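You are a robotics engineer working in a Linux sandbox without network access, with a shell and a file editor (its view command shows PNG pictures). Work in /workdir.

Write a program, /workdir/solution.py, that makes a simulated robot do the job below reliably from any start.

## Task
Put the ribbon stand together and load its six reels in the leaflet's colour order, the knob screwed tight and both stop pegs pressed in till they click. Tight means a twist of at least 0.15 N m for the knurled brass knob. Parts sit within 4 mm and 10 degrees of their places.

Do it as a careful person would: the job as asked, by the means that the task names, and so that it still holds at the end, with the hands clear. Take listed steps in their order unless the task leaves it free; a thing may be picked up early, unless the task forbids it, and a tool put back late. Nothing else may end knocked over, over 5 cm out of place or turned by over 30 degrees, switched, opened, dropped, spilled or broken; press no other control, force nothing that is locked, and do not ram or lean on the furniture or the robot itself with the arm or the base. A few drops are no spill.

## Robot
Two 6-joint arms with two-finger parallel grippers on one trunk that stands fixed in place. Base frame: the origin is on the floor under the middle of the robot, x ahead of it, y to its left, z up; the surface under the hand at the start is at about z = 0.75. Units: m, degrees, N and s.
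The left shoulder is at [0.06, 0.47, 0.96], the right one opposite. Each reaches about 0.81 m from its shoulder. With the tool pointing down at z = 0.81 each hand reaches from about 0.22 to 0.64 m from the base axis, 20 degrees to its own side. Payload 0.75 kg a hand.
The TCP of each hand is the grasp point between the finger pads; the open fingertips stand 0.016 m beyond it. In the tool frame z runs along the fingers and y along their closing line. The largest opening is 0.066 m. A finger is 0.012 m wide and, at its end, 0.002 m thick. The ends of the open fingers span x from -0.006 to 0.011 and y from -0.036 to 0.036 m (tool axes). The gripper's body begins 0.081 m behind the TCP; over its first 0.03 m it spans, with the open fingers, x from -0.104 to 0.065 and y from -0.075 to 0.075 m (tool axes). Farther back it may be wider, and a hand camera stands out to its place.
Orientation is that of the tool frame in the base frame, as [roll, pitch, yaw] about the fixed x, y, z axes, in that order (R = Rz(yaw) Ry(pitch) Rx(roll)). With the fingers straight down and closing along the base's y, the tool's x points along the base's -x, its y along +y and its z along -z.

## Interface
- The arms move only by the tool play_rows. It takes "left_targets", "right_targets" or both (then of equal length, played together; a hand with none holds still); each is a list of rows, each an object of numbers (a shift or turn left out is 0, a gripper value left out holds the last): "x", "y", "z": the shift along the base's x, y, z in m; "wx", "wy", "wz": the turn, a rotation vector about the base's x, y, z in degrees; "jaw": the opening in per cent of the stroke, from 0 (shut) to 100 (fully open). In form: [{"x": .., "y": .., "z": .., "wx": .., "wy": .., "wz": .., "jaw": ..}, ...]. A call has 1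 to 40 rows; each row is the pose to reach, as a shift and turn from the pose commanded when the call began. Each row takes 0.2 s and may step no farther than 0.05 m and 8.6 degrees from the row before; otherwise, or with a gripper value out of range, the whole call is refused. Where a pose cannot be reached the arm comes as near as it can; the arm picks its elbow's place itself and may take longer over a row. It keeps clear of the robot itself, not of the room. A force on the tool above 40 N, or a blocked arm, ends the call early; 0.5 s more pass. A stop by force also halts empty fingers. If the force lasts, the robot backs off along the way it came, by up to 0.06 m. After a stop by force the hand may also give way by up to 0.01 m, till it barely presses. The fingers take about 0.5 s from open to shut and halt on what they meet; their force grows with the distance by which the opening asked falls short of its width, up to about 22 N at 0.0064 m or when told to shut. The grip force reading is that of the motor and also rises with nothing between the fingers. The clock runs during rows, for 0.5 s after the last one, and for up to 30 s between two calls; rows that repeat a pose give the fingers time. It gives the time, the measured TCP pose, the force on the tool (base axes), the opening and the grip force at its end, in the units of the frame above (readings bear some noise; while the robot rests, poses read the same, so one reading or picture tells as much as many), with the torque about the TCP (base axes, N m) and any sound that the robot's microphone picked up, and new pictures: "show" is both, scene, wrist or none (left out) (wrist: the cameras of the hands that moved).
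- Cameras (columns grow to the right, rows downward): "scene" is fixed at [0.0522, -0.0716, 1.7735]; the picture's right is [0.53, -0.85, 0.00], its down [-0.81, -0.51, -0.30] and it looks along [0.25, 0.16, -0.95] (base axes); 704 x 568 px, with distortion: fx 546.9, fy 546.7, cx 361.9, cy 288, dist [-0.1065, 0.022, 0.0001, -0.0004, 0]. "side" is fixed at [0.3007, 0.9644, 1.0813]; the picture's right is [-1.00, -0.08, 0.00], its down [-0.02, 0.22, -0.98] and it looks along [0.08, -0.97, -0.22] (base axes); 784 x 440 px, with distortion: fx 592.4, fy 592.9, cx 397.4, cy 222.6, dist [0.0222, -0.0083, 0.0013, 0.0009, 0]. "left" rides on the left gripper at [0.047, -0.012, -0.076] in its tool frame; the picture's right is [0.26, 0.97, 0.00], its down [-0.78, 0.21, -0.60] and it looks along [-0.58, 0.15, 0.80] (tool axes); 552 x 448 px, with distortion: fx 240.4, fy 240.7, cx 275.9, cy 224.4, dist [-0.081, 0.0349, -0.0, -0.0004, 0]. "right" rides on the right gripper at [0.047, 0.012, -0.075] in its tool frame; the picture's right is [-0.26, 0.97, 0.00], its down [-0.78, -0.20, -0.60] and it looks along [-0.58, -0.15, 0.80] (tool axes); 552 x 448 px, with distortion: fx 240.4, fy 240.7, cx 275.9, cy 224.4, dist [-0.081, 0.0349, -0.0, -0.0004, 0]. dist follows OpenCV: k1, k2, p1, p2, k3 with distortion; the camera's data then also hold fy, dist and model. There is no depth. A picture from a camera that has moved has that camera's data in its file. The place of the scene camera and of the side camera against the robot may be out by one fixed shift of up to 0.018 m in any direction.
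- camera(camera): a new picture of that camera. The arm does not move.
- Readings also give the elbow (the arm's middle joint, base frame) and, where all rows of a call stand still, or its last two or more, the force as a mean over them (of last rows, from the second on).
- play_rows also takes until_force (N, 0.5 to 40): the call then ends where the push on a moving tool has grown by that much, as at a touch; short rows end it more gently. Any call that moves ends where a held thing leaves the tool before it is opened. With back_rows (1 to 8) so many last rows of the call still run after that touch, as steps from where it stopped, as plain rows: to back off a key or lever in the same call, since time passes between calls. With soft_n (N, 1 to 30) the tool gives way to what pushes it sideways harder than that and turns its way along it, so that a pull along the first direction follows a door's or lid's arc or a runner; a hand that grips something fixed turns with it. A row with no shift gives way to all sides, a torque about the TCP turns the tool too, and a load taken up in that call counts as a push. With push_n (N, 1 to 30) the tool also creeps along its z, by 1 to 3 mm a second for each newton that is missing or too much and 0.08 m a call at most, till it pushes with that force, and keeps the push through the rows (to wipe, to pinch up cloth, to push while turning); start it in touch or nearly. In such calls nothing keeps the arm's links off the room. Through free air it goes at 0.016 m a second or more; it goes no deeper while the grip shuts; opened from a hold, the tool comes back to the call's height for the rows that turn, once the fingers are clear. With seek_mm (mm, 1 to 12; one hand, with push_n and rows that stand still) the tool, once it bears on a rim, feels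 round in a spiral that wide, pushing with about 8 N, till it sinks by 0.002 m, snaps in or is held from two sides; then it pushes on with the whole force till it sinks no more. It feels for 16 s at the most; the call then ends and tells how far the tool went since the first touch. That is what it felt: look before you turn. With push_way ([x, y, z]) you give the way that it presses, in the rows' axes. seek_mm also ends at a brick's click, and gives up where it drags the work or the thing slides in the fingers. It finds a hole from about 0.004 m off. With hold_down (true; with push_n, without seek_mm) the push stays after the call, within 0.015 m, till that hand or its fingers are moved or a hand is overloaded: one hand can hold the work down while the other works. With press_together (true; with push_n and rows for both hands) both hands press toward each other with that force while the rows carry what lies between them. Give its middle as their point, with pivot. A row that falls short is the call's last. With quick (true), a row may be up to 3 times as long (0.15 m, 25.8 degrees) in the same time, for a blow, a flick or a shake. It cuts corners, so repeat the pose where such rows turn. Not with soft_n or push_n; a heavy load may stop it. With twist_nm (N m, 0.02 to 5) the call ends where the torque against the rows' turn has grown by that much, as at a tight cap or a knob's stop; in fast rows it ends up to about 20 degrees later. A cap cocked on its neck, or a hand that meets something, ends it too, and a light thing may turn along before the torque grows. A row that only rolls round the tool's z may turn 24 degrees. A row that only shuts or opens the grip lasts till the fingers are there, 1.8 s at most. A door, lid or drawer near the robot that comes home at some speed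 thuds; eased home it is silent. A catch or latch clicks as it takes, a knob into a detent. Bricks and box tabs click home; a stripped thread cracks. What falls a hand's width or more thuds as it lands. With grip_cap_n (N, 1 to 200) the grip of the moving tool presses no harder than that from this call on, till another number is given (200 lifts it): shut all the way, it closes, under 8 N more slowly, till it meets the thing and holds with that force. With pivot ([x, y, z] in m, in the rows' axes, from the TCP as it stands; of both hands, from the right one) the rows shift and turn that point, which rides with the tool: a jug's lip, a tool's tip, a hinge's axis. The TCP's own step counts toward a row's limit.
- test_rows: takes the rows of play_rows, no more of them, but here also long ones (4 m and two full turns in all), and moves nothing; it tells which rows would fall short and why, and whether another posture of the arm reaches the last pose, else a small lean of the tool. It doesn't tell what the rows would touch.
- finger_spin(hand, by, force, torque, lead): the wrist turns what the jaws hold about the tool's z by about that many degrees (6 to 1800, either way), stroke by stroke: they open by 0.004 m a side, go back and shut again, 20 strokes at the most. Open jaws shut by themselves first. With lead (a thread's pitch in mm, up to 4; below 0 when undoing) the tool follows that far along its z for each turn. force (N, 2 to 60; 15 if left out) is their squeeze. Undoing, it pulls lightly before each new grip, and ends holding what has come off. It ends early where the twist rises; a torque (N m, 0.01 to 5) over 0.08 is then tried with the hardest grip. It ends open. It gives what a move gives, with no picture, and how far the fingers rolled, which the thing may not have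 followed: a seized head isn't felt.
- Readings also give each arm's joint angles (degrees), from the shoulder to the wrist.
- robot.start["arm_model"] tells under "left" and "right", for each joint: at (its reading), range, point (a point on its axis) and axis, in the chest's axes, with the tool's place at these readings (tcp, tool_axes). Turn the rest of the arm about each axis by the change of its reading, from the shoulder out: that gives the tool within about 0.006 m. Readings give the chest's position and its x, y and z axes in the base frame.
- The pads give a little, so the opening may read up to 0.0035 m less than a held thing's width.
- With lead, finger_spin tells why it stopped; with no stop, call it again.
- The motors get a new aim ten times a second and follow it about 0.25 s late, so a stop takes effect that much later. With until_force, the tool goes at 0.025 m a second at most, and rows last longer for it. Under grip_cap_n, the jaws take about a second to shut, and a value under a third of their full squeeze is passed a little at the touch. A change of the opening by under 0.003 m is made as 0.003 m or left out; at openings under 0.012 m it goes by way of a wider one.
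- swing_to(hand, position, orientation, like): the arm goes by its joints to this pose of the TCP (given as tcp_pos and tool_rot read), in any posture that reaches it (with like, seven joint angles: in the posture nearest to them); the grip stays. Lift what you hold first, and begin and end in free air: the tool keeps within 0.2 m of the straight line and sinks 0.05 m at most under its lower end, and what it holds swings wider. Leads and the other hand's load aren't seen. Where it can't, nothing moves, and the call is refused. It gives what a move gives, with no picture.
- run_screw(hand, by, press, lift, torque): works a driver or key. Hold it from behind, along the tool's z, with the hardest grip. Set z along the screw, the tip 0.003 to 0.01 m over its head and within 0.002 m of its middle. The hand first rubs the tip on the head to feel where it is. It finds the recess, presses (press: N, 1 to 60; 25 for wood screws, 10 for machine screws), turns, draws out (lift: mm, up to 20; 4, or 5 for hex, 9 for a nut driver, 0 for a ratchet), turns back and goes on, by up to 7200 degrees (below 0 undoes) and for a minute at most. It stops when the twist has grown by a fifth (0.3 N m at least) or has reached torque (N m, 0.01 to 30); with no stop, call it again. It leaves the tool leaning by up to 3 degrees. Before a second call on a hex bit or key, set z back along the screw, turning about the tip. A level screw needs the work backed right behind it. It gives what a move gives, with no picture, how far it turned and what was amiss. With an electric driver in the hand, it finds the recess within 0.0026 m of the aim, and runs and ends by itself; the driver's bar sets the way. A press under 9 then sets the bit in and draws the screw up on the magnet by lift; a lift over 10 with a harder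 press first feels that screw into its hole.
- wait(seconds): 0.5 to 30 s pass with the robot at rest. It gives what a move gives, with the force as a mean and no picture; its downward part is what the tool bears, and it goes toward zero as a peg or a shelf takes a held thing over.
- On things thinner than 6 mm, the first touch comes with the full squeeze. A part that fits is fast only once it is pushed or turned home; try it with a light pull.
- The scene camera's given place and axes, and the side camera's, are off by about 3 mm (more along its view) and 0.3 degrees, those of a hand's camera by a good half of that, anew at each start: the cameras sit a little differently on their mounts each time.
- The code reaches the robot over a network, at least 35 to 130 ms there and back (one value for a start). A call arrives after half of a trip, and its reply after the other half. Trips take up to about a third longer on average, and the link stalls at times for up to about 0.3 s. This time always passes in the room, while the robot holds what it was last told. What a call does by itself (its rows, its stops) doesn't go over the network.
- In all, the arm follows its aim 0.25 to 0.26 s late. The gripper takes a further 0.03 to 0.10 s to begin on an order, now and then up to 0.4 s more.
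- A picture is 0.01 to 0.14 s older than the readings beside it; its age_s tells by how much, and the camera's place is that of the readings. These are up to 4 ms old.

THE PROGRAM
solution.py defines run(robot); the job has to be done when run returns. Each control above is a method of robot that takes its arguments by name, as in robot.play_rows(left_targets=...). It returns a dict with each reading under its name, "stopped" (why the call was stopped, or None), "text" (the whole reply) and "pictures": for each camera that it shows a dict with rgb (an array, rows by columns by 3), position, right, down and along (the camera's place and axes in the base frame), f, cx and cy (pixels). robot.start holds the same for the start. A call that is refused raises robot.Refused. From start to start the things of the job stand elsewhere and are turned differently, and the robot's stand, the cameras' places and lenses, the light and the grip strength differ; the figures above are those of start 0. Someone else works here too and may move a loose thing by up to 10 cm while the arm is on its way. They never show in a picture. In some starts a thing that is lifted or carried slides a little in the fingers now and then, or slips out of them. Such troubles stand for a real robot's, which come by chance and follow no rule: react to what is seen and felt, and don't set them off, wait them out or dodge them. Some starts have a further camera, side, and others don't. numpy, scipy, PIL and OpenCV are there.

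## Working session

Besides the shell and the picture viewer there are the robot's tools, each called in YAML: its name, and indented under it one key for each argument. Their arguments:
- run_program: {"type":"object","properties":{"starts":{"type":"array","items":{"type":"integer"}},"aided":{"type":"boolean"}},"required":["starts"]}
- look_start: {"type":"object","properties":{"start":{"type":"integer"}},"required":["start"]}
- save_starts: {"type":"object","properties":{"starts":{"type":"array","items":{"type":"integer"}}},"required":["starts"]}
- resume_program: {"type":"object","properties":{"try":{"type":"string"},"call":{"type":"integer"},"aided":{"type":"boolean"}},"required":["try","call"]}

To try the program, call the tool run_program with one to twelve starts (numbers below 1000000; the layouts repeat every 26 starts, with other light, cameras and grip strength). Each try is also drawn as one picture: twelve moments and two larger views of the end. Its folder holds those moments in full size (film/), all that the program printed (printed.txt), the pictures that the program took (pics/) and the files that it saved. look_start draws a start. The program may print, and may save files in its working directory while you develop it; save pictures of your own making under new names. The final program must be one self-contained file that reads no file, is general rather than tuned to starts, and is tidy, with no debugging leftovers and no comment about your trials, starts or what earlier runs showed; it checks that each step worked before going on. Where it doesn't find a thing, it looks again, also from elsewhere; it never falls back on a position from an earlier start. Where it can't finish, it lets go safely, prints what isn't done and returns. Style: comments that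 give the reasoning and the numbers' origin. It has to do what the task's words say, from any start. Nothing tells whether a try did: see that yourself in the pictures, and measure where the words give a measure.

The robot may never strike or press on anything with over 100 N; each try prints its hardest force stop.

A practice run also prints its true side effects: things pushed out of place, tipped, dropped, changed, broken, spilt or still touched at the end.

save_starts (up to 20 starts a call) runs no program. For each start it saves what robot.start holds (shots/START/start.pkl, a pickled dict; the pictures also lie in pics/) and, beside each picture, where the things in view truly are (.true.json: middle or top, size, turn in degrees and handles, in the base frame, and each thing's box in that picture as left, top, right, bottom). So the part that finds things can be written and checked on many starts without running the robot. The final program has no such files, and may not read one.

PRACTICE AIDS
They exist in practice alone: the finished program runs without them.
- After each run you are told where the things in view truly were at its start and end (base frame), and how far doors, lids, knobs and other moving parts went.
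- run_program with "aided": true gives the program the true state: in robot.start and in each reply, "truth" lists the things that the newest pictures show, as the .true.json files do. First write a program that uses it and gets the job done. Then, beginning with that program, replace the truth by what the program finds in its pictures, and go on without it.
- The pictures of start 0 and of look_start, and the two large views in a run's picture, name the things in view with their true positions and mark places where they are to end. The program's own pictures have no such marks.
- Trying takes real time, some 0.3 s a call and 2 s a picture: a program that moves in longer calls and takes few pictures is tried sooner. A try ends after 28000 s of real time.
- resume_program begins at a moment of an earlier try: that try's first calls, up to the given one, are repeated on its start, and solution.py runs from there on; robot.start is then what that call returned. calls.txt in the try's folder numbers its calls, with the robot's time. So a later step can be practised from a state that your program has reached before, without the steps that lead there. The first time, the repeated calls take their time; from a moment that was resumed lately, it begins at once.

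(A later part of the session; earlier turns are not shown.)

run_program:
  starts: [336,337,338,339,340,341,342,343,344,345,346,347]

```text
start 336: the program ran to its end; ended at 1345 s after 874 calls; force stops 0; side effects: none; picture: runs/072_start336/film.png
truly, at the start (base frame, m): ribbon stand base middle [0.498, 0.205, 0.82], turned 81.0 degrees; cross bar middle [0.264, 0.002, 0.758], turned -93.0 degrees; purple ribbon reel middle [0.366, 0.127, 0.762], turned -116.0 degrees; blue ribbon reel middle [0.56, 0.431, 0.762], turned -168.0 degrees; green ribbon reel middle [0.366, -0.107, 0.762], turned 96.0 degrees; yellow ribbon reel middle [0.329, 0.359, 0.762], turned 79.0 degrees; pink ribbon reel middle [0.545, -0.023, 0.762], turned -25.0 degrees; red ribbon reel middle [0.528, -0.123, 0.762], turned 174.0 degrees; knurled brass knob middle [0.413, 0.062, 0.758], turned -6.0 degrees; stop peg middle [0.47, 0.021, 0.756], turned 102.0 degrees; stop peg middle [0.438, -0.095, 0.756], turned 15.0 degrees; peg block middle [0.35, 0.025, 0.758], turned -90.0 degrees; spacer strip middle [0.37, -0.35, 0.754], turned -88.0 degrees; ribbon stand leaflet middle [0.705, 0.154, 0.883], turned -89.0 degrees; spacer strip middle [0.37, -0.403, 0.754], turned -91.0 degrees; purple album page middle [0.545, -0.34, 0.77], turned -89.0 degrees
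truly, at the end (base frame, m): ribbon stand base middle [0.484, 0.179, 0.82], turned 79.0 degrees; cross bar middle [0.483, 0.178, 0.873], turned -101.0 degrees; purple ribbon reel middle [0.468, 0.099, 0.872], turned 169.0 degrees; blue ribbon reel middle [0.473, 0.125, 0.872], turned -11.0 degrees; green ribbon reel middle [0.478, 0.15, 0.872], turned 35.0 degrees; yellow ribbon reel middle [0.488, 0.206, 0.872], turned -11.0 degrees; pink ribbon reel middle [0.493, 0.231, 0.872], turned 169.0 degrees; red ribbon reel middle [0.498, 0.256, 0.872], turned -11.0 degrees; knurled brass knob middle [0.484, 0.179, 0.889], turned 49.0 degrees; stop peg middle [0.464, 0.076, 0.881], turned -54.0 degrees; stop peg middle [0.502, 0.28, 0.881], turned 75.0 degrees; teal t-shirt middle [0.413, 0.552, 0.772], its own corners (two of the hem, then the upper outer ends) [[0.361, 0.545, 0.755], [0.38, 0.553, 0.752], [0.45, 0.495, 0.751], [0.328, 0.63, 0.751]], the middle of its top edge [0.46, 0.596, 0.752], 23% lying open; album back board middle [0.37, -0.65, 0.788], turned -90.0 degrees; spacer strip middle [0.37, -0.509, 0.754], turned -92.0 degrees; spacer strip middle [0.37, -0.456, 0.754], turned -89.0 degrees; spacer strip middle [0.37, -0.403, 0.754], turned -91.0 degrees
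cross bar: the left arm was stopped: stopped in row 5 (left hand): the held thing left the tool; the commanded pose is now the measured one
cross bar: the left arm was stopped: stopped in row 7 (left hand): the held thing left the tool; the commanded pose is now the measured one
Done: the stand is together, loaded and pegged.

start 337: the program ran to its end; ended at 1162 s after 768 calls; force stops 0; side effects: none; picture: runs/072_start337/film.png
truly, at the start (base frame, m): ribbon stand base middle [0.506, 0.004, 0.82], turned 70.0 degrees; cross bar middle [0.237, 0.151, 0.758], turned -84.0 degrees; purple ribbon reel middle [0.32, 0.328, 0.762], turned -117.0 degrees; blue ribbon reel middle [0.36, 0.164, 0.762], turned 174.0 degrees; green ribbon reel middle [0.257, -0.042, 0.762], turned -143.0 degrees; yellow ribbon reel middle [0.498, 0.261, 0.762], turned 86.0 degrees; pink ribbon reel middle [0.372, -0.083, 0.762], turned -93.0 degrees; red ribbon reel middle [0.448, -0.157, 0.762], turned -92.0 degrees; knurled brass knob middle [0.398, 0.243, 0.758], turned 89.0 degrees; stop peg middle [0.547, -0.192, 0.756], turned -49.0 degrees; stop peg middle [0.343, -0.151, 0.756], turned 136.0 degrees; peg block middle [0.35, 0.025, 0.758], turned -90.0 degrees; spacer strip middle [0.37, -0.35, 0.754], turned -88.0 degrees; spacer strip middle [0.37, -0.403, 0.754], turned -91.0 degrees
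truly, at the end (base frame, m): ribbon stand base middle [0.452, 0.092, 0.82], turned 78.0 degrees; cross bar middle [0.452, 0.093, 0.873], turned -103.0 degrees; purple ribbon reel middle [0.435, 0.013, 0.871], turned -13.0 degrees; blue ribbon reel middle [0.44, 0.039, 0.871], turned 167.0 degrees; green ribbon reel middle [0.446, 0.066, 0.871], turned -13.0 degrees; yellow ribbon reel middle [0.458, 0.119, 0.872], turned -43.0 degrees; pink ribbon reel middle [0.464, 0.146, 0.872], turned -13.0 degrees; red ribbon reel middle [0.47, 0.171, 0.872], turned 167.0 degrees; knurled brass knob middle [0.452, 0.092, 0.889], turned -84.0 degrees; stop peg middle [0.475, 0.194, 0.881], turned 87.0 degrees; stop peg middle [0.43, -0.009, 0.881], turned -95.0 degrees; teal t-shirt middle [0.412, 0.552, 0.772], its own corners (two of the hem, then the upper outer ends) [[0.361, 0.545, 0.755], [0.38, 0.554, 0.752], [0.45, 0.495, 0.751], [0.328, 0.63, 0.751]], the middle of its top edge [0.46, 0.597, 0.752], 23% lying open; album back board middle [0.37, -0.65, 0.788], turned -90.0 degrees; spacer strip middle [0.37, -0.509, 0.754], turned -92.0 degrees; spacer strip middle [0.37, -0.456, 0.754], turned -89.0 degrees; spacer strip middle [0.37, -0.403, 0.754], turned -91.0 degrees
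Done: the stand is together, loaded and pegged.

start 338: the program ran to its end; ended at 1211 s after 783 calls; force stops 0; side effects: none; picture: runs/072_start338/film.png
truly, at the start (base frame, m): ribbon stand base middle [0.495, 0.116, 0.82], turned 77.0 degrees; cross bar middle [0.269, 0.06, 0.758], turned -83.0 degrees; purple ribbon reel middle [0.266, 0.238, 0.762], turned 24.0 degrees; blue ribbon reel middle [0.328, 0.352, 0.762], turned -144.0 degrees; green ribbon reel middle [0.439, -0.048, 0.762], turned 98.0 degrees; yellow ribbon reel middle [0.426, 0.286, 0.762], turned 48.0 degrees; pink ribbon reel middle [0.285, -0.155, 0.762], turned -135.0 degrees; red ribbon reel middle [0.614, -0.18, 0.762], turned -173.0 degrees; knurled brass knob middle [0.338, -0.075, 0.758], turned 79.0 degrees; stop peg middle [0.378, 0.145, 0.756], turned -35.0 degrees; stop peg middle [0.427, -0.214, 0.756], turned 11.0 degrees; peg block middle [0.35, 0.025, 0.758], turned -90.0 degrees; spacer strip middle [0.37, -0.35, 0.754], turned -88.0 degrees; spacer strip middle [0.37, -0.403, 0.754], turned -91.0 degrees
truly, at the end (base frame, m): ribbon stand base middle [0.469, 0.132, 0.82], turned 86.0 degrees; cross bar middle [0.469, 0.131, 0.873], turned -94.0 degrees; purple ribbon reel middle [0.463, 0.052, 0.872], turned 176.0 degrees; blue ribbon reel middle [0.465, 0.077, 0.872], turned 141.0 degrees; green ribbon reel middle [0.467, 0.102, 0.872], turned -179.0 degrees; yellow ribbon reel middle [0.471, 0.159, 0.872], turned 176.0 degrees; pink ribbon reel middle [0.473, 0.186, 0.872], turned -4.0 degrees; red ribbon reel middle [0.475, 0.211, 0.872], turned 176.0 degrees; knurled brass knob middle [0.469, 0.132, 0.889], turned 47.0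 degrees; stop peg middle [0.477, 0.235, 0.881], turned 87.0 degrees; stop peg middle [0.461, 0.028, 0.881], turned -95.0 degrees; teal t-shirt middle [0.413, 0.552, 0.772], its own corners (two of the hem, then the upper outer ends) [[0.361, 0.545, 0.755], [0.38, 0.553, 0.752], [0.45, 0.495, 0.751], [0.328, 0.63, 0.751]], the middle of its top edge [0.46, 0.596, 0.752], 23% lying open; album back board middle [0.37, -0.65, 0.788], turned -90.0 degrees; spacer strip middle [0.37, -0.509, 0.754], turned -92.0 degrees; spacer strip middle [0.37, -0.456, 0.754], turned -89.0 degrees; spacer strip middle [0.37, -0.403, 0.754], turned -91.0 degrees
blue reel: the blue reel is not where it was
Done: the stand is together, loaded and pegged.

start 339: the program ran to its end; ended at 1576 s after 972 calls; force stops 0; side effects: none; picture: runs/072_start339/film.png
truly, at the start (base frame, m): ribbon stand base middle [0.582, -0.017, 0.82], turned -179.0 degrees; cross bar middle [0.365, 0.001, 0.758], turned -96.0 degrees; purple ribbon reel middle [0.516, 0.188, 0.762], turned -119.0 degrees; blue ribbon reel middle [0.457, 0.092, 0.762], turned 121.0 degrees; green ribbon reel middle [0.436, -0.115, 0.762], turned 6.0 degrees; yellow ribbon reel middle [0.661, 0.303, 0.762], turned 151.0 degrees; pink ribbon reel middle [0.496, -0.229, 0.762], turned -49.0 degrees; red ribbon reel middle [0.643, -0.157, 0.762], turned 50.0 degrees; knurled brass knob middle [0.53, -0.11, 0.758], turned -127.0 degrees; stop peg middle [0.559, -0.178, 0.756], turned -102.0 degrees; stop peg middle [0.552, 0.086, 0.756], turned -34.0 degrees; peg block middle [0.45, -0.025, 0.758], turned -90.0 degrees; spacer strip middle [0.47, -0.4, 0.754], turned -88.0 degrees
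truly, at the end (base frame, m): ribbon stand base middle [0.477, 0.142, 0.82], turned -97.0 degrees; cross bar middle [0.477, 0.141, 0.873], turned 82.0 degrees; purple ribbon reel middle [0.488, 0.221, 0.871], turned -8.0 degrees; blue ribbon reel middle [0.484, 0.195, 0.871], turned -44.0 degrees; green ribbon reel middle [0.481, 0.168, 0.871], turned -20.0 degrees; yellow ribbon reel middle [0.474, 0.113, 0.872], turned 172.0 degrees; pink ribbon reel middle [0.47, 0.087, 0.872], turned 172.0 degrees; red ribbon reel middle [0.467, 0.063, 0.872], turned -8.0 degrees; knurled brass knob middle [0.477, 0.142, 0.889], turned -130.0 degrees; stop peg middle [0.463, 0.038, 0.881], turned -86.0 degrees; stop peg middle [0.491, 0.244, 0.881], turned 60.0 degrees; spacer strip middle [0.47, -0.559, 0.754], turned -92.0 degrees; teal t-shirt middle [0.513, 0.502, 0.772], its own corners (two of the hem, then the upper outer ends) [[0.461, 0.495, 0.755], [0.48, 0.503, 0.752], [0.55, 0.445, 0.751], [0.428, 0.58, 0.751]], the middle of its top edge [0.56, 0.546, 0.752], 23% lying open; spacer strip middle [0.47, -0.506, 0.754], turned -89.0 degrees; album back board middle [0.47, -0.7, 0.788], turned -90.0 degrees; spacer strip middle [0.47, -0.453, 0.754], turned -91.0 degrees
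cross bar: the cross bar does not reach its seat
cross bar: the stand is not where it was
cross bar: the stand is not where it was
Done: the stand is together, loaded and pegged.

start 340: the program ran to its end; ended at 1236 s after 796 calls; force stops 0; side effects: none; picture: runs/072_start340/film.png
truly, at the start (base frame, m): ribbon stand base middle [0.568, 0.032, 0.82], turned -88.0 degrees; cross bar middle [0.304, 0.112, 0.758], turned -87.0 degrees; purple ribbon reel middle [0.503, 0.357, 0.762], turned 73.0 degrees; blue ribbon reel middle [0.325, 0.33, 0.762], turned -27.0 degrees; green ribbon reel middle [0.44, -0.166, 0.762], turned -18.0 degrees; yellow ribbon reel middle [0.452, 0.27, 0.762], turned -94.0 degrees; pink ribbon reel middle [0.581, -0.151, 0.762], turned 135.0 degrees; red ribbon reel middle [0.336, -0.205, 0.762], turned -38.0 degrees; knurled brass knob middle [0.53, 0.193, 0.758], turned -54.0 degrees; stop peg middle [0.472, 0.056, 0.756], turned -127.0 degrees; stop peg middle [0.616, -0.241, 0.756], turned 157.0 degrees; peg block middle [0.4, -0.025, 0.758], turned -90.0 degrees; spacer strip middle [0.42, -0.4, 0.754], turned -88.0 degrees; spacer strip middle [0.42, -0.453, 0.754], turned -91.0 degrees; purple album page middle [0.595, -0.39, 0.77], turned -89.0 degrees
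truly, at the end (base frame, m): ribbon stand base middle [0.404, 0.166, 0.82], turned -90.0 degrees; cross bar middle [0.404, 0.166, 0.873], turned -90.0 degrees; purple ribbon reel middle [0.404, 0.246, 0.872], turned -180.0 degrees; blue ribbon reel middle [0.404, 0.221, 0.872], turned 0.0 degrees; green ribbon reel middle [0.404, 0.194, 0.872], turned -180.0 degrees; yellow ribbon reel middle [0.404, 0.138, 0.872], turned -180.0 degrees; pink ribbon reel middle [0.405, 0.112, 0.872], turned 0.0 degrees; red ribbon reel middle [0.405, 0.086, 0.872], turned -180.0 degrees; knurled brass knob middle [0.404, 0.166, 0.889], turned -82.0 degrees; stop peg middle [0.404, 0.27, 0.881], turned 100.0 degrees; stop peg middle [0.405, 0.062, 0.881], turned -82.0 degrees; teal t-shirt middle [0.462, 0.502, 0.772], its own corners (two of the hem, then the upper outer ends) [[0.411, 0.495, 0.755], [0.43, 0.504, 0.752], [0.5, 0.445, 0.751], [0.378, 0.58, 0.751]], the middle of its top edge [0.51, 0.547, 0.752], 23% lying open; spacer strip middle [0.42, -0.559, 0.754], turned -92.0 degrees; spacer strip middle [0.42, -0.506, 0.754], turned -89.0 degrees; album back board middle [0.42, -0.7, 0.788], turned -90.0 degrees; spacer strip middle [0.42, -0.453, 0.754], turned -91.0 degrees
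Done: the stand is together, loaded and pegged.

start 341: the program ran to its end; ended at 1208 s after 774 calls; force stops 0; side effects: none; picture: runs/072_start341/film.png
truly, at the start (base frame, m): ribbon stand base middle [0.449, 0.101, 0.82], turned 97.0 degrees; cross bar middle [0.222, -0.07, 0.758], turned -103.0 degrees; purple ribbon reel middle [0.244, 0.238, 0.762], turned -12.0 degrees; blue ribbon reel middle [0.376, 0.259, 0.762], turned -1.0 degrees; green ribbon reel middle [0.275, -0.231, 0.762], turned 15.0 degrees; yellow ribbon reel middle [0.468, 0.322, 0.762], turned 97.0 degrees; pink ribbon reel middle [0.447, -0.064, 0.762], turned -102.0 degrees; red ribbon reel middle [0.397, -0.265, 0.762], turned 74.0 degrees; knurled brass knob middle [0.353, -0.15, 0.758], turned 150.0 degrees; stop peg middle [0.318, 0.216, 0.756], turned 124.0 degrees; stop peg middle [0.293, 0.121, 0.756], turned 0.0 degrees; peg block middle [0.3, -0.025, 0.758], turned -90.0 degrees; spacer strip middle [0.32, -0.4, 0.754], turned -88.0 degrees; ribbon stand leaflet middle [0.643, 0.082, 0.883], turned -87.0 degrees; purple album page middle [0.495, -0.39, 0.77], turned -89.0 degrees; teal t-shirt middle [0.363, 0.502, 0.772], its own corners (two of the hem, then the upper outer ends) [[0.311, 0.495, 0.755], [0.33, 0.503, 0.752], [0.4, 0.445, 0.751], [0.278, 0.58, 0.751]], the middle of its top edge [0.41, 0.546, 0.752], 23% lying open
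truly, at the end (base frame, m): ribbon stand base middle [0.454, 0.1, 0.82], turned 93.0 degrees; cross bar middle [0.454, 0.1, 0.873], turned -87.0 degrees; purple ribbon reel middle [0.458, 0.019, 0.872], turned -177.0 degrees; blue ribbon reel middle [0.457, 0.046, 0.872], turned -177.0 degrees; green ribbon reel middle [0.456, 0.072, 0.872], turned 10.0 degrees; yellow ribbon reel middle [0.453, 0.128, 0.872], turned 4.0 degrees; pink ribbon reel middle [0.452, 0.154, 0.872], turned 3.0 degrees; red ribbon reel middle [0.45, 0.18, 0.872], turned -177.0 degrees; knurled brass knob middle [0.454, 0.1, 0.889], turned 35.0 degrees; stop peg middle [0.449, 0.204, 0.881], turned 86.0 degrees; stop peg middle [0.459, -0.004, 0.881], turned -86.0 degrees; teal t-shirt middle [0.363, 0.502, 0.772], its own corners (two of the hem, then the upper outer ends) [[0.311, 0.495, 0.755], [0.33, 0.503, 0.752], [0.4, 0.445, 0.751], [0.278, 0.58, 0.751]], the middle of its top edge [0.41, 0.546, 0.752], 23% lying open; spacer strip middle [0.32, -0.559, 0.754], turned -92.0 degrees; spacer strip middle [0.32, -0.506, 0.754], turned -89.0 degrees; album back board middle [0.32, -0.7, 0.788], turned -90.0 degrees; white album page middle [0.495, -0.545, 0.77], turned -92.0 degrees
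Done: the stand is together, loaded and pegged.

start 342: the program ran to its end; ended at 1142 s after 759 calls; force stops 0; side effects: none; picture: runs/072_start342/film.png
truly, at the start (base frame, m): ribbon stand base middle [0.445, 0.006, 0.82], turned -86.0 degrees; cross bar middle [0.255, 0.045, 0.758], turned -80.0 degrees; purple ribbon reel middle [0.554, -0.078, 0.762], turned -180.0 degrees; blue ribbon reel middle [0.555, 0.264, 0.762], turned 73.0 degrees; green ribbon reel middle [0.497, -0.199, 0.762], turned 174.0 degrees; yellow ribbon reel middle [0.48, 0.162, 0.762], turned 166.0 degrees; pink ribbon reel middle [0.298, -0.243, 0.762], turned 113.0 degrees; red ribbon reel middle [0.391, -0.265, 0.762], turned -158.0 degrees; knurled brass knob middle [0.557, 0.18, 0.758], turned -144.0 degrees; stop peg middle [0.534, 0.074, 0.756], turned 49.0 degrees; stop peg middle [0.578, -0.181, 0.756], turned -97.0 degrees; spacer strip middle [0.37, -0.45, 0.754], turned -88.0 degrees; peg block middle [0.35, -0.075, 0.758], turned -90.0 degrees; purple album page middle [0.545, -0.44, 0.77], turned -89.0 degrees; spacer strip middle [0.37, -0.503, 0.754], turned -91.0 degrees; spacer strip middle [0.37, -0.556, 0.754], turned -89.0 degrees
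truly, at the end (base frame, m): ribbon stand base middle [0.361, 0.125, 0.82], turned -88.0 degrees; cross bar middle [0.361, 0.125, 0.873], turned -90.0 degrees; purple ribbon reel middle [0.361, 0.206, 0.872], turned 0.0 degrees; blue ribbon reel middle [0.361, 0.178, 0.872], turned 180.0 degrees; green ribbon reel middle [0.361, 0.152, 0.872], turned 0.0 degrees; yellow ribbon reel middle [0.361, 0.096, 0.872], turned 0.0 degrees; pink ribbon reel middle [0.361, 0.07, 0.872], turned 0.0 degrees; red ribbon reel middle [0.361, 0.044, 0.872], turned -180.0 degrees; knurled brass knob middle [0.361, 0.125, 0.889], turned -32.0 degrees; stop peg middle [0.361, 0.229, 0.881], turned -85.0 degrees; stop peg middle [0.361, 0.021, 0.881], turned -91.0 degrees; spacer strip middle [0.37, -0.556, 0.754], turned -89.0 degrees; spacer strip middle [0.37, -0.609, 0.754], turned -92.0 degrees; spacer strip middle [0.37, -0.503, 0.754], turned -91.0 degrees; teal t-shirt middle [0.412, 0.452, 0.772], its own corners (two of the hem, then the upper outer ends) [[0.361, 0.445, 0.755], [0.38, 0.453, 0.752], [0.45, 0.395, 0.751], [0.328, 0.53, 0.751]], the middle of its top edge [0.46, 0.496, 0.752], 23% lying open; spacer strip middle [0.37, -0.45, 0.754], turned -88.0 degrees
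first stop peg: the stop peg is not where it was
Done: the stand is together, loaded and pegged.

start 343: the program ran to its end; ended at 1029 s after 669 calls; force stops 0; side effects: none; picture: runs/072_start343/film.png
truly, at the start (base frame, m): ribbon stand base middle [0.423, 0.076, 0.82], turned -82.0 degrees; cross bar middle [0.23, 0.006, 0.758], turned 79.0 degrees; purple ribbon reel middle [0.218, 0.31, 0.762], turned 2.0 degrees; blue ribbon reel middle [0.421, 0.296, 0.762], turned 177.0 degrees; green ribbon reel middle [0.259, -0.181, 0.762], turned -71.0 degrees; yellow ribbon reel middle [0.53, 0.335, 0.762], turned -85.0 degrees; pink ribbon reel middle [0.402, -0.125, 0.762], turned -93.0 degrees; red ribbon reel middle [0.492, -0.099, 0.762], turned -2.0 degrees; knurled brass knob middle [0.3, 0.222, 0.758], turned 114.0 degrees; stop peg middle [0.428, 0.384, 0.756], turned -58.0 degrees; stop peg middle [0.3, -0.065, 0.756], turned -143.0 degrees; peg block middle [0.3, 0.025, 0.758], turned -90.0 degrees; ribbon stand leaflet middle [0.652, 0.024, 0.883], turned -91.0 degrees; spacer strip middle [0.32, -0.35, 0.754], turned -88.0 degrees; purple album page middle [0.495, -0.34, 0.77], turned -89.0 degrees; spacer strip middle [0.32, -0.403, 0.754], turned -91.0 degrees
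truly, at the end (base frame, m): ribbon stand base middle [0.432, 0.074, 0.82], turned -87.0 degrees; cross bar middle [0.431, 0.074, 0.873], turned 92.0 degrees; purple ribbon reel middle [0.428, 0.154, 0.872], turned 2.0 degrees; blue ribbon reel middle [0.429, 0.127, 0.872], turned 2.0 degrees; green ribbon reel middle [0.43, 0.102, 0.872], turned -178.0 degrees; yellow ribbon reel middle [0.432, 0.047, 0.872], turned 2.0 degrees; pink ribbon reel middle [0.433, 0.02, 0.872], turned -178.0 degrees; red ribbon reel middle [0.434, -0.006, 0.872], turned -178.0 degrees; knurled brass knob middle [0.432, 0.074, 0.889], turned 103.0 degrees; stop peg middle [0.427, 0.178, 0.881], turned 89.0 degrees; stop peg middle [0.435, -0.03, 0.881], turned -84.0 degrees; teal t-shirt middle [0.363, 0.552, 0.772], its own corners (two of the hem, then the upper outer ends) [[0.311, 0.545, 0.755], [0.33, 0.553, 0.752], [0.4, 0.495, 0.751], [0.278, 0.63, 0.751]], the middle of its top edge [0.41, 0.596, 0.752], 23% lying open; album back board middle [0.32, -0.65, 0.788], turned -90.0 degrees; spacer strip middle [0.32, -0.509, 0.754], turned -92.0 degrees; spacer strip middle [0.32, -0.456, 0.754], turned -89.0 degrees; blue album page middle [0.495, -0.65, 0.77], turned -89.0 degrees
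Done: the stand is together, loaded and pegged.

start 344: the program ran to its end; ended at 1226 s after 808 calls; force stops 0; side effects: none; picture: runs/072_start344/film.png
truly, at the start (base frame, m): ribbon stand base middle [0.596, 0.06, 0.82], turned 106.0 degrees; cross bar middle [0.363, 0.124, 0.758], turned -100.0 degrees; purple ribbon reel middle [0.417, 0.308, 0.762], turned -41.0 degrees; blue ribbon reel middle [0.469, 0.174, 0.762], turned -100.0 degrees; green ribbon reel middle [0.415, -0.179, 0.762], turned -179.0 degrees; yellow ribbon reel middle [0.639, 0.356, 0.762], turned -37.0 degrees; pink ribbon reel middle [0.44, -0.069, 0.762], turned -87.0 degrees; red ribbon reel middle [0.559, -0.179, 0.762], turned -32.0 degrees; knurled brass knob middle [0.376, -0.095, 0.758], turned 159.0 degrees; stop peg middle [0.495, 0.086, 0.756], turned 87.0 degrees; stop peg middle [0.5, -0.089, 0.756], turned -11.0 degrees; peg block middle [0.45, 0.025, 0.758], turned -90.0 degrees; spacer strip middle [0.47, -0.35, 0.754], turned -88.0 degrees; spacer strip middle [0.47, -0.403, 0.754], turned -91.0 degrees; spacer strip middle [0.47, -0.456, 0.754], turned -89.0 degrees
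truly, at the end (base frame, m): ribbon stand base middle [0.371, 0.119, 0.82], turned 90.0 degrees; cross bar middle [0.371, 0.119, 0.873], turned -90.0 degrees; purple ribbon reel middle [0.371, 0.038, 0.871], turned -180.0 degrees; blue ribbon reel middle [0.371, 0.065, 0.871], turned 0.0 degrees; green ribbon reel middle [0.371, 0.091, 0.871], turned -180.0 degrees; yellow ribbon reel middle [0.371, 0.146, 0.872], turned 107.0 degrees; pink ribbon reel middle [0.371, 0.172, 0.872], turned 0.0 degrees; red ribbon reel middle [0.371, 0.199, 0.872], turned -180.0 degrees; knurled brass knob middle [0.371, 0.119, 0.889], turned 73.0 degrees; stop peg middle [0.37, 0.223, 0.881], turned 84.0 degrees; stop peg middle [0.371, 0.015, 0.881], turned -53.0 degrees; teal t-shirt middle [0.512, 0.552, 0.772], its own corners (two of the hem, then the upper outer ends) [[0.461, 0.545, 0.755], [0.48, 0.554, 0.752], [0.55, 0.495, 0.751], [0.428, 0.63, 0.751]], the middle of its top edge [0.56, 0.597, 0.752], 23% lying open; album back board middle [0.47, -0.65, 0.788], turned -90.0 degrees; spacer strip middle [0.47, -0.509, 0.754], turned -92.0 degrees; spacer strip middle [0.47, -0.456, 0.754], turned -89.0 degrees; spacer strip middle [0.47, -0.403, 0.754], turned -91.0 degrees
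Done: the stand is together, loaded and pegged.

start 345: the program ran to its end; ended at 1113 s after 756 calls; force stops 0; side effects: none; picture: runs/072_start345/film.png
truly, at the start (base frame, m): ribbon stand base middle [0.474, 0.039, 0.82], turned -70.0 degrees; cross bar middle [0.299, 0.047, 0.758], turned 95.0 degrees; purple ribbon reel middle [0.416, 0.213, 0.762], turned -171.0 degrees; blue ribbon reel middle [0.497, 0.212, 0.762], turned -17.0 degrees; green ribbon reel middle [0.327, -0.241, 0.762], turned -96.0 degrees; yellow ribbon reel middle [0.281, 0.287, 0.762], turned -21.0 degrees; pink ribbon reel middle [0.504, -0.165, 0.762], turned 94.0 degrees; red ribbon reel middle [0.518, -0.262, 0.762], turned 40.0 degrees; knurled brass knob middle [0.405, -0.197, 0.758], turned 39.0 degrees; stop peg middle [0.261, -0.155, 0.756], turned -142.0 degrees; stop peg middle [0.242, 0.023, 0.756], turned 30.0 degrees; peg block middle [0.35, -0.075, 0.758], turned -90.0 degrees; ribbon stand leaflet middle [0.681, -0.079, 0.883], turned -87.0 degrees; teal t-shirt middle [0.412, 0.452, 0.772], its own corners (two of the hem, then the upper outer ends) [[0.361, 0.445, 0.755], [0.38, 0.453, 0.752], [0.45, 0.395, 0.751], [0.328, 0.53, 0.751]], the middle of its top edge [0.46, 0.496, 0.752], 23% lying open; spacer strip middle [0.37, -0.45, 0.754], turned -88.0 degrees
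truly, at the end (base frame, m): ribbon stand base middle [0.406, 0.05, 0.82], turned -75.0 degrees; cross bar middle [0.407, 0.05, 0.873], turned 105.0 degrees; purple ribbon reel middle [0.386, 0.128, 0.872], turned 15.0 degrees; blue ribbon reel middle [0.393, 0.102, 0.872], turned -165.0 degrees; green ribbon reel middle [0.4, 0.077, 0.872], turned 15.0 degrees; yellow ribbon reel middle [0.414, 0.022, 0.872], turned -165.0 degrees; pink ribbon reel middle [0.421, -0.002, 0.872], turned 15.0 degrees; red ribbon reel middle [0.427, -0.028, 0.872], turned 15.0 degrees; knurled brass knob middle [0.406, 0.05, 0.889], turned 157.0 degrees; stop peg middle [0.434, -0.051, 0.881], turned -92.0 degrees; stop peg middle [0.38, 0.15, 0.881], turned 96.0 degrees; spacer strip middle [0.37, -0.556, 0.754], turned -89.0 degrees; spacer strip middle [0.37, -0.609, 0.754], turned -92.0 degrees; spacer strip middle [0.37, -0.503, 0.754], turned -91.0 degrees; teal t-shirt middle [0.412, 0.452, 0.772], its own corners (two of the hem, then the upper outer ends) [[0.361, 0.445, 0.755], [0.38, 0.453, 0.752], [0.45, 0.395, 0.751], [0.328, 0.53, 0.751]], the middle of its top edge [0.46, 0.496, 0.752], 23% lying open; spacer strip middle [0.37, -0.45, 0.754], turned -88.0 degrees
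Done: the stand is together, loaded and pegged.

start 346: the program ran to its end; ended at 1196 s after 850 calls; force stops 0; side effects: none; picture: runs/072_start346/film.png
truly, at the start (base frame, m): ribbon stand base middle [0.444, 0.084, 0.82], turned -91.0 degrees; cross bar middle [0.227, 0.115, 0.758], turned 76.0 degrees; purple ribbon reel middle [0.333, 0.281, 0.762], turned -75.0 degrees; blue ribbon reel middle [0.4, 0.386, 0.762], turned 177.0 degrees; green ribbon reel middle [0.445, -0.083, 0.762], turned 47.0 degrees; yellow ribbon reel middle [0.46, 0.262, 0.762], turned 150.0 degrees; pink ribbon reel middle [0.233, -0.082, 0.762], turned 92.0 degrees; red ribbon reel middle [0.332, -0.139, 0.762], turned -53.0 degrees; knurled brass knob middle [0.32, 0.103, 0.758], turned -50.0 degrees; stop peg middle [0.44, -0.153, 0.756], turned 44.0 degrees; stop peg middle [0.353, 0.039, 0.756], turned 163.0 degrees; peg block middle [0.3, 0.025, 0.758], turned -90.0 degrees; spacer strip middle [0.32, -0.35, 0.754], turned -88.0 degrees; purple album page middle [0.495, -0.34, 0.77], turned -89.0 degrees; ribbon stand leaflet middle [0.638, 0.102, 0.883], turned -89.0 degrees; spacer strip middle [0.32, -0.403, 0.754], turned -91.0 degrees
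truly, at the end (base frame, m): ribbon stand base middle [0.443, 0.085, 0.82], turned -94.0 degrees; cross bar middle [0.443, 0.085, 0.873], turned -94.0 degrees; purple ribbon reel middle [0.449, 0.165, 0.872], turned -4.0 degrees; blue ribbon reel middle [0.447, 0.139, 0.872], turned 176.0 degrees; green ribbon reel middle [0.445, 0.113, 0.872], turned 176.0 degrees; yellow ribbon reel middle [0.441, 0.055, 0.872], turned -4.0 degrees; pink ribbon reel middle [0.439, 0.03, 0.872], turned 176.0 degrees; red ribbon reel middle [0.437, 0.005, 0.872], turned 5.0 degrees; knurled brass knob middle [0.443, 0.085, 0.889], turned -62.0 degrees; stop peg middle [0.44, -0.153, 0.756], turned 44.0 degrees; stop peg middle [0.451, 0.189, 0.881], turned 89.0 degrees; teal t-shirt middle [0.363, 0.552, 0.772], its own corners (two of the hem, then the upper outer ends) [[0.311, 0.545, 0.755], [0.33, 0.553, 0.752], [0.4, 0.495, 0.751], [0.278, 0.63, 0.751]], the middle of its top edge [0.41, 0.596, 0.752], 23% lying open; album back board middle [0.32, -0.65, 0.788], turned -90.0 degrees; spacer strip middle [0.32, -0.509, 0.754], turned -92.0 degrees; spacer strip middle [0.32, -0.456, 0.754], turned -89.0 degrees; blue album page middle [0.495, -0.65, 0.77], turned -89.0 degrees
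first stop peg: the stop peg does not click
first stop peg: the stop peg does not click
first stop peg: the stop peg does not click
first stop peg: the stop peg does not click
first stop peg: the stop peg does not click
first stop peg: the stop peg does not click
first stop peg: the stop peg does not click
gave up at: first stop peg
Not done: first stop peg, second stop peg, checking the reels' places

start 347: the program ran to its end; ended at 1096 s after 755 calls; force stops 0; side effects: none; picture: runs/072_start347/film.png
truly, at the start (base frame, m): ribbon stand base middle [0.461, 0.004, 0.82], turned -85.0 degrees; cross bar middle [0.271, -0.101, 0.758], turned -89.0 degrees; purple ribbon reel middle [0.329, 0.106, 0.762], turned 148.0 degrees; blue ribbon reel middle [0.412, 0.236, 0.762], turned -84.0 degrees; green ribbon reel middle [0.274, -0.282, 0.762], turned -97.0 degrees; yellow ribbon reel middle [0.51, 0.238, 0.762], turned 104.0 degrees; pink ribbon reel middle [0.37, -0.215, 0.762], turned -41.0 degrees; red ribbon reel middle [0.516, -0.189, 0.762], turned 62.0 degrees; knurled brass knob middle [0.556, -0.109, 0.758], turned 171.0 degrees; stop peg middle [0.315, -0.074, 0.756], turned 128.0 degrees; stop peg middle [0.309, -0.03, 0.756], turned 82.0 degrees; peg block middle [0.35, -0.075, 0.758], turned -90.0 degrees; spacer strip middle [0.37, -0.45, 0.754], turned -88.0 degrees; teal t-shirt middle [0.412, 0.452, 0.772], its own corners (two of the hem, then the upper outer ends) [[0.361, 0.445, 0.755], [0.38, 0.453, 0.752], [0.45, 0.395, 0.751], [0.328, 0.53, 0.751]], the middle of its top edge [0.46, 0.496, 0.752], 23% lying open; ribbon stand leaflet middle [0.701, -0.034, 0.883], turned -92.0 degrees; purple album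 page middle [0.545, -0.44, 0.77], turned -89.0 degrees
truly, at the end (base frame, m): ribbon stand base middle [0.436, 0.077, 0.82], turned -90.0 degrees; cross bar middle [0.436, 0.077, 0.873], turned -91.0 degrees; purple ribbon reel middle [0.437, 0.157, 0.872], turned 179.0 degrees; blue ribbon reel middle [0.437, 0.131, 0.872], turned 179.0 degrees; green ribbon reel middle [0.437, 0.104, 0.872], turned 179.0 degrees; yellow ribbon reel middle [0.436, 0.049, 0.872], turned 179.0 degrees; pink ribbon reel middle [0.436, 0.023, 0.872], turned 178.0 degrees; red ribbon reel middle [0.435, -0.004, 0.872], turned -1.0 degrees; knurled brass knob middle [0.436, 0.077, 0.889], turned -156.0 degrees; stop peg middle [0.435, -0.027, 0.881], turned -84.0 degrees; stop peg middle [0.437, 0.181, 0.881], turned 85.0 degrees; spacer strip middle [0.37, -0.556, 0.754], turned -89.0 degrees; spacer strip middle [0.37, -0.609, 0.754], turned -92.0 degrees; spacer strip middle [0.37, -0.503, 0.754], turned -91.0 degrees; teal t-shirt middle [0.412, 0.452, 0.772], its own corners (two of the hem, then the upper outer ends) [[0.361, 0.445, 0.755], [0.38, 0.453, 0.752], [0.45, 0.395, 0.751], [0.328, 0.53, 0.751]], the middle of its top edge [0.46, 0.496, 0.752], 23% lying open; spacer strip middle [0.37, -0.45, 0.754], turned -88.0 degrees
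cross bar: the cross bar is not where it was
Done: the stand is together, loaded and pegged.
```

```bash
cd /workdir; ls runs | tail -15; ls runs/072_start346; cat runs/072_start346/printed.txt; tail -60 runs/072_start346/calls.txt | cut -c1-220
```

```text
069_start333
070_start249
071_start249
072_start336
072_start337
072_start338
072_start339
072_start340
072_start341
072_start342
072_start343
072_start344
072_start345
072_start346
072_start347
calls.txt
film
film.png
pics
printed.txt
solution.py
first stop peg: the stop peg does not click
first stop peg: the stop peg does not click
first stop peg: the stop peg does not click
first stop peg: the stop peg does not click
first stop peg: the stop peg does not click
first stop peg: the stop peg does not click
first stop peg: the stop peg does not click
gave up at: first stop peg
Not done: first stop peg, second stop peg, checking the reels' places
791 1129.0 s swing_to
792 1129.7 s swing_to
793 1130.5 s swing_to
794 1131.3 s swing_to
795 1132.1 s swing_to
796 1132.9 s swing_to
797 1133.7 s swing_to
798 1134.5 s swing_to
799 1135.3 s swing_to
800 1136.2 s swing_to
801 1137.7 s play_rows
802 1142.1 s play_rows
803 1142.2 s camera
804 1146.8 s play_rows
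805 1146.8 s camera
806 1148.2 s play_rows
807 1149.0 s swing_to
808 1149.9 s swing_to
809 1150.7 s swing_to
810 1151.7 s swing_to
811 1152.5 s swing_to
812 1153.3 s swing_to
813 1154.1 s swing_to
814 1155.0 s swing_to
815 1155.8 s swing_to
816 1156.6 s swing_to
817 1157.4 s swing_to
818 1158.2 s swing_to
819 1159.0 s swing_to
820 1159.8 s swing_to
821 1160.6 s swing_to
822 1161.4 s swing_to
823 1162.2 s swing_to
824 1163.0 s swing_to
825 1164.7 s play_rows
826 1169.1 s play_rows
827 1169.2 s camera
828 1173.7 s play_rows
829 1173.8 s camera
830 1175.1 s play_rows
831 1176.0 s swing_to
832 1176.8 s swing_to
833 1177.7 s swing_to
834 1178.5 s swing_to
835 1179.3 s swing_to
836 1180.1 s swing_to
837 1180.9 s swing_to
838 1181.7 s swing_to
839 1182.5 s swing_to
840 1183.3 s swing_to
841 1184.1 s swing_to
842 1184.9 s swing_to
843 1185.7 s swing_to
844 1186.5 s swing_to
845 1187.3 s swing_to
846 1188.1 s swing_to
847 1188.9 s swing_to
848 1189.8 s swing_to
849 1191.3 s play_rows
850 1195.5 s play_rows
```

```bash
cd /workdir; wc -l src/*; grep -n "click\|snap" src/*.py
```

```text
   172 src/a_geom.py
   373 src/b_fit.py
   276 src/c_parts.py
   235 src/d_find.py
   422 src/e_arm.py
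   338 src/f_cell.py
   250 src/g_plan.py
   205 src/h_hand.py
   488 src/i_job.py
    17 src/z_main.py
  2776 total
src/f_cell.py:29:        self.clicks = 0
src/f_cell.py:41:        self.clicks += any(line.startswith("heard") and "snap" in line for line in reply["text"].splitlines())
src/i_job.py:382:        # Most pegs click at 11 to 14 N; from about 17 N on the pads slide down the head.
src/i_job.py:403:        """Press ever harder till it clicks, and tell whether it did. Going past `depth` or sideways is a slip."""
src/i_job.py:404:        clicks, gone, force = self.cell.clicks, np.zeros(3), 8
src/i_job.py:405:        while self.cell.clicks == clicks and force <= most and norm(gone[:2]) < 0.0035 and -gone[2] < depth + 0.003:
src/i_job.py:410:        return self.cell.clicks > clicks
src/i_job.py:431:            raise Trouble("the stop peg does not click")
```

```bash
cd /workdir; sed -n 300,488p src/i_job.py
```

```text
        arm.glide(tool(end * reel.local[0, 3] + 0.015))
        arm.set_jaw(0.024)
        x = measure()
        if x > place + 0.002:
            goal = min(x - 0.001, place + 0.006)
            arm.glide(tool(goal), 0.004)
            put(goal)
            x = measure()
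        # Once the fingertips touch the reel, it goes as far as they do.
        for _ in range(4):
            if x > place + 0.0015:
                arm.glide(shifted(arm.pose, (place + 0.0005 - x) * along), 0.002)
                put(place + 0.0005)
                x = measure()
        arm.withdraw()
        if x > place + 0.003:
            raise Trouble(f"the {reel.name} stops {1000 * (x - place):.0f} mm short of its place")

    def check_reels(self):
        """Later work may have nudged a reel. One that is over 2.5 mm off its place is slid back."""
        cell = self.cell
        reels = [cell.reels[colour] for colour in cell.order]
        places = vec(*(-place for place in REEL_PLACES[::-1]), *REEL_PLACES)
        for _ in range(6):
            if len(cell.survey()) < len(reels):
                raise Trouble("not all reels are to be seen on the bar")
            misses = vec(*(reel.local[0, 3] for reel in reels)) - places
            if np.abs(misses).max() < 0.0025:
                return
            self.slide_reel(reels[np.abs(misses).argmax()], -misses[np.abs(misses).argmax()])
        raise Trouble("a reel does not stay in its place")

    def slide_reel(self, reel, shift):
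        """Take a reel by its rim from above, and move it along the bar."""
        cell, bar = self.cell, self.cell.bar
        turns = np.array([tool_turn(*angles) for angles in product((0, 180), (0, 20, -20), (0, 25, -25))])
        tools = pose(turns, reel.local[:3, 3])[:, None] @ pose(None, [-GRIP, -GRIP - STANDOFF * UP])
        obstacles = cell.obstacles(*self.planner.assembly())
        costs = np.array([arm.strain(bar.pose @ tools, STROKE, obstacles) for arm in cell.arms])
        which, best = np.unravel_index(costs.argmin(), costs.shape)
        arm, (tool, standoff) = cell.arms[which], tools[best]
        cell.move(arm, bar.pose @ standoff, STROKE)
        arm.way_out = arm.pose
        self.sight(arm, 0.02, apply(bar.local, reel.local[:3, 3]))
        arm.settle(bar.pose @ tool, way=arm.pose[:3, 2], within=0.001, tries=3)
        arm.set_jaw(0.0, 4)
        cell.check_grip(arm, reel)
        arm.glide(shifted(arm.pose, shift * bar.pose[:3, 0]), 0.002)
        arm.relax()
        reel.local[0, 3] += shift
        self.let_go(arm, STROKE, arm.pose @ pose(None, (0, 0, -STANDOFF)))

    # -- Pegs ---------------------------------------------------------------
    def fit_peg(self, end):
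        cell, way = self.cell, peg_way(end)

        def cost(peg):
            return -np.inf if peg.carrier else self.planner.fetch(peg, way)[0] if peg.known else np.inf

        peg = next((peg for peg in cell.pegs if peg.carrier is cell.bar and end * peg.local[0, 3] > 0), None)
        if peg is None:
            peg = min((peg for peg in cell.pegs if peg.carrier is not cell.bar), key=cost)
            self.start_peg(*self.fetch(peg, way), end)
        if not peg.firm:
            self.press_peg(peg, end)
        peg.put(cell.bar.pose @ pose(peg.local[:3, :3], (end * PEG_HOLE, 0, ROD_RADIUS + PEG_HEAD / 2)), cell.bar)

    def start_peg(self, arm, turn, end):
        """Feel the pin into its hole, and press it as hard as the pads bear."""
        cell, bar, peg = self.cell, self.cell.bar, self.cell.held(arm)
        hole = vec(end * PEG_HOLE, 0, ROD_RADIUS)

        def tool(out, up):
            return bar.pose @ pose(turn, hole + (end * out, 0, up) - PEG_TIP) @ inv(peg.local)

        cell.move(arm, tool(0.02, 0.015))
        arm.way_out = arm.pose
        self.sight_end(arm, 0.02, end)
        arm.settle(tool(0, 0.008), apply(peg.local, PEG_TIP), tries=2)
        arm.way_out = tool(0, 0.015)
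        self.sight_end(arm, 0.004, end)
        height = self.feel_in(arm, bar.pose @ pose(turn, hole), PEG_TIP, 0.0045 * end * bar.pose[:3, 0])
        # Most pegs click at 11 to 14 N; from about 17 N on the pads slide down the head.
        with suppress(Trouble):
            peg.firm = self.press_home(arm, apply(peg.local, PEG_TIP), PEG_PIN + height(), 14)
        # A pin that is under 5 mm in would fall out, and the hand also sinks when the pin slides off the bar.
        # But pads that have left the head must open anyhow, since they may be on the bar's end, which is as thick.
        if not peg.firm and self.pads_on_head(arm, peg):
            if height() > -0.005 or norm((apply(inv(bar.pose) @ peg.pose, PEG_TIP) - hole)[:2]) > 0.004:
                raise Trouble("the stop peg has missed its hole")
        way_out = tool(0.03, 0.01)
        peg.put(bar.pose @ pose(turn, hole + max(height(), -PEG_PIN) * UP - PEG_TIP), bar)
        self.let_go(arm, PEG.opening, way_out)

    def pads_on_head(self, arm, peg):
        """Measure how far the held peg has slid up between the pads; tells whether they still have its head."""
        picture, before = arm.look(), peg.pose
        guesses = [shifted(before, slide * UP) for slide in np.arange(0.0, 0.022, 0.003)]
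        peg.put(fit_thing(picture.showing(picture.rgb), peg, guesses, vec(0.1, 0.1, 0.1, 0.001, 0.001, 0.003), 0.0,
                          self.cell.known(peg)).pose, arm)
        return peg.pose[2, 3] - before[2, 3] < PEG_HEAD / 2 and arm.width > PEG.widths[0]

    def press_home(self, arm, tip, depth, most):
        """Press ever harder till it clicks, and tell whether it did. Going past `depth` or sideways is a slip."""
        clicks, gone, force = self.cell.clicks, np.zeros(3), 8
        while self.cell.clicks == clicks and force <= most and norm(gone[:2]) < 0.0035 and -gone[2] < depth + 0.003:
            step = arm.press(tip, force)
            gone += step
            force += 3 * (step[2] > -0.0007)
        arm.relax()
        return self.cell.clicks > clicks

    def press_peg(self, peg, end):
        """Press on the head with the shut fingertips, which can push harder than the pads hold."""
        cell, bar = self.cell, self.cell.bar
        arm, turn = self.best_hand(peg_way(end))
        turn = turn @ PEG.rests[0].holds[1].part[:3, :3].T

        def tool(up):
            return bar.pose @ pose(turn, (end * PEG_HOLE, 0, ROD_RADIUS + PEG_HEAD + up) - turn @ PRESSING_TIP)

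        cell.move(arm, tool(0.03), 0.0)
        arm.way_out = arm.pose
        self.sight_end(arm, 0.02, end)
        if not arm.feel(tool(PEG_PIN), PRESSING_TIP, PEG_PIN + 0.004):
            peg.lose()
            raise Trouble("the stop peg is not in its hole")
        # From 30 N on the stand might tip.
        peg.firm = self.press_home(arm, PRESSING_TIP, arm.pose[2, 3] - tool(-0.002)[2, 3], 26)
        arm.withdraw()
        if not peg.firm:
            raise Trouble("the stop peg does not click")

    # -- Going through the steps --------------------------------------------
    def recover(self):
        """Take the hands back into free air; fingers that shouldn't hold anything open first."""
        for arm in self.cell.arms:
            if self.cell.held(arm):
                with suppress(Trouble):
                    self.cell.check_grip(arm)
            with suppress(Trouble):
                if arm.way_out is not None:
                    arm.relax()
                    if not self.cell.held(arm):
                        arm.set_jaw(arm.width + 0.012)
                    arm.withdraw()

    def attempt(self, name, work, tries=7):
        for _ in range(tries):
            try:
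                return work()
            except Trouble as trouble:
                print(f"{name}: {trouble}")
                self.recover()
        raise Trouble(f"gave up at: {name}")

    def prepare(self, steps):
        """Look at the table afresh and see that the stand stands well for the steps that are left."""
        cell = self.cell
        cell.survey()
        cell.require(cell.stand)
        ways, bare = [step.way for step in steps], cell.bar.carrier is not cell.stand
        # The bare stand is easily moved; later it stays where it is, unless the next step can hardly be done there.
        ahead, bearable = (ways, 4.0) if bare else (ways[:1], 20.0)
        awkward = self.planner.work_costs(cell.stand.pose[None], ahead)[0] > bearable
        for arm in cell.arms:
            part = cell.held(arm)
            needed = part and part.kind is steps[0].way.kind and (part.kind is not REEL or part.name == steps[0].name)
            if part and (awkward or not needed):
                self.set_down(arm)
                cell.survey()
        if awkward:
            self.place_stand([way for way in ways if way.kind in (BAR, KNOB)] + END_WAYS, bearable)
        if any(way.kind is REEL for way in ways) and not any(map(cell.held, cell.arms)):
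            self.clear_round_stand(steps[0].name)

    def do(self, steps):
        self.prepare(steps)
        steps[0].work()

    def finish(self):
        """Lay down whatever a hand still holds, and take the hands clear."""
        for arm in self.cell.arms:
            if self.cell.held(arm):
                self.attempt("letting go", partial(self.set_down, arm), 3)
        for arm in self.cell.arms:
            self.attempt("parking", partial(self.cell.park, arm), 3)
```

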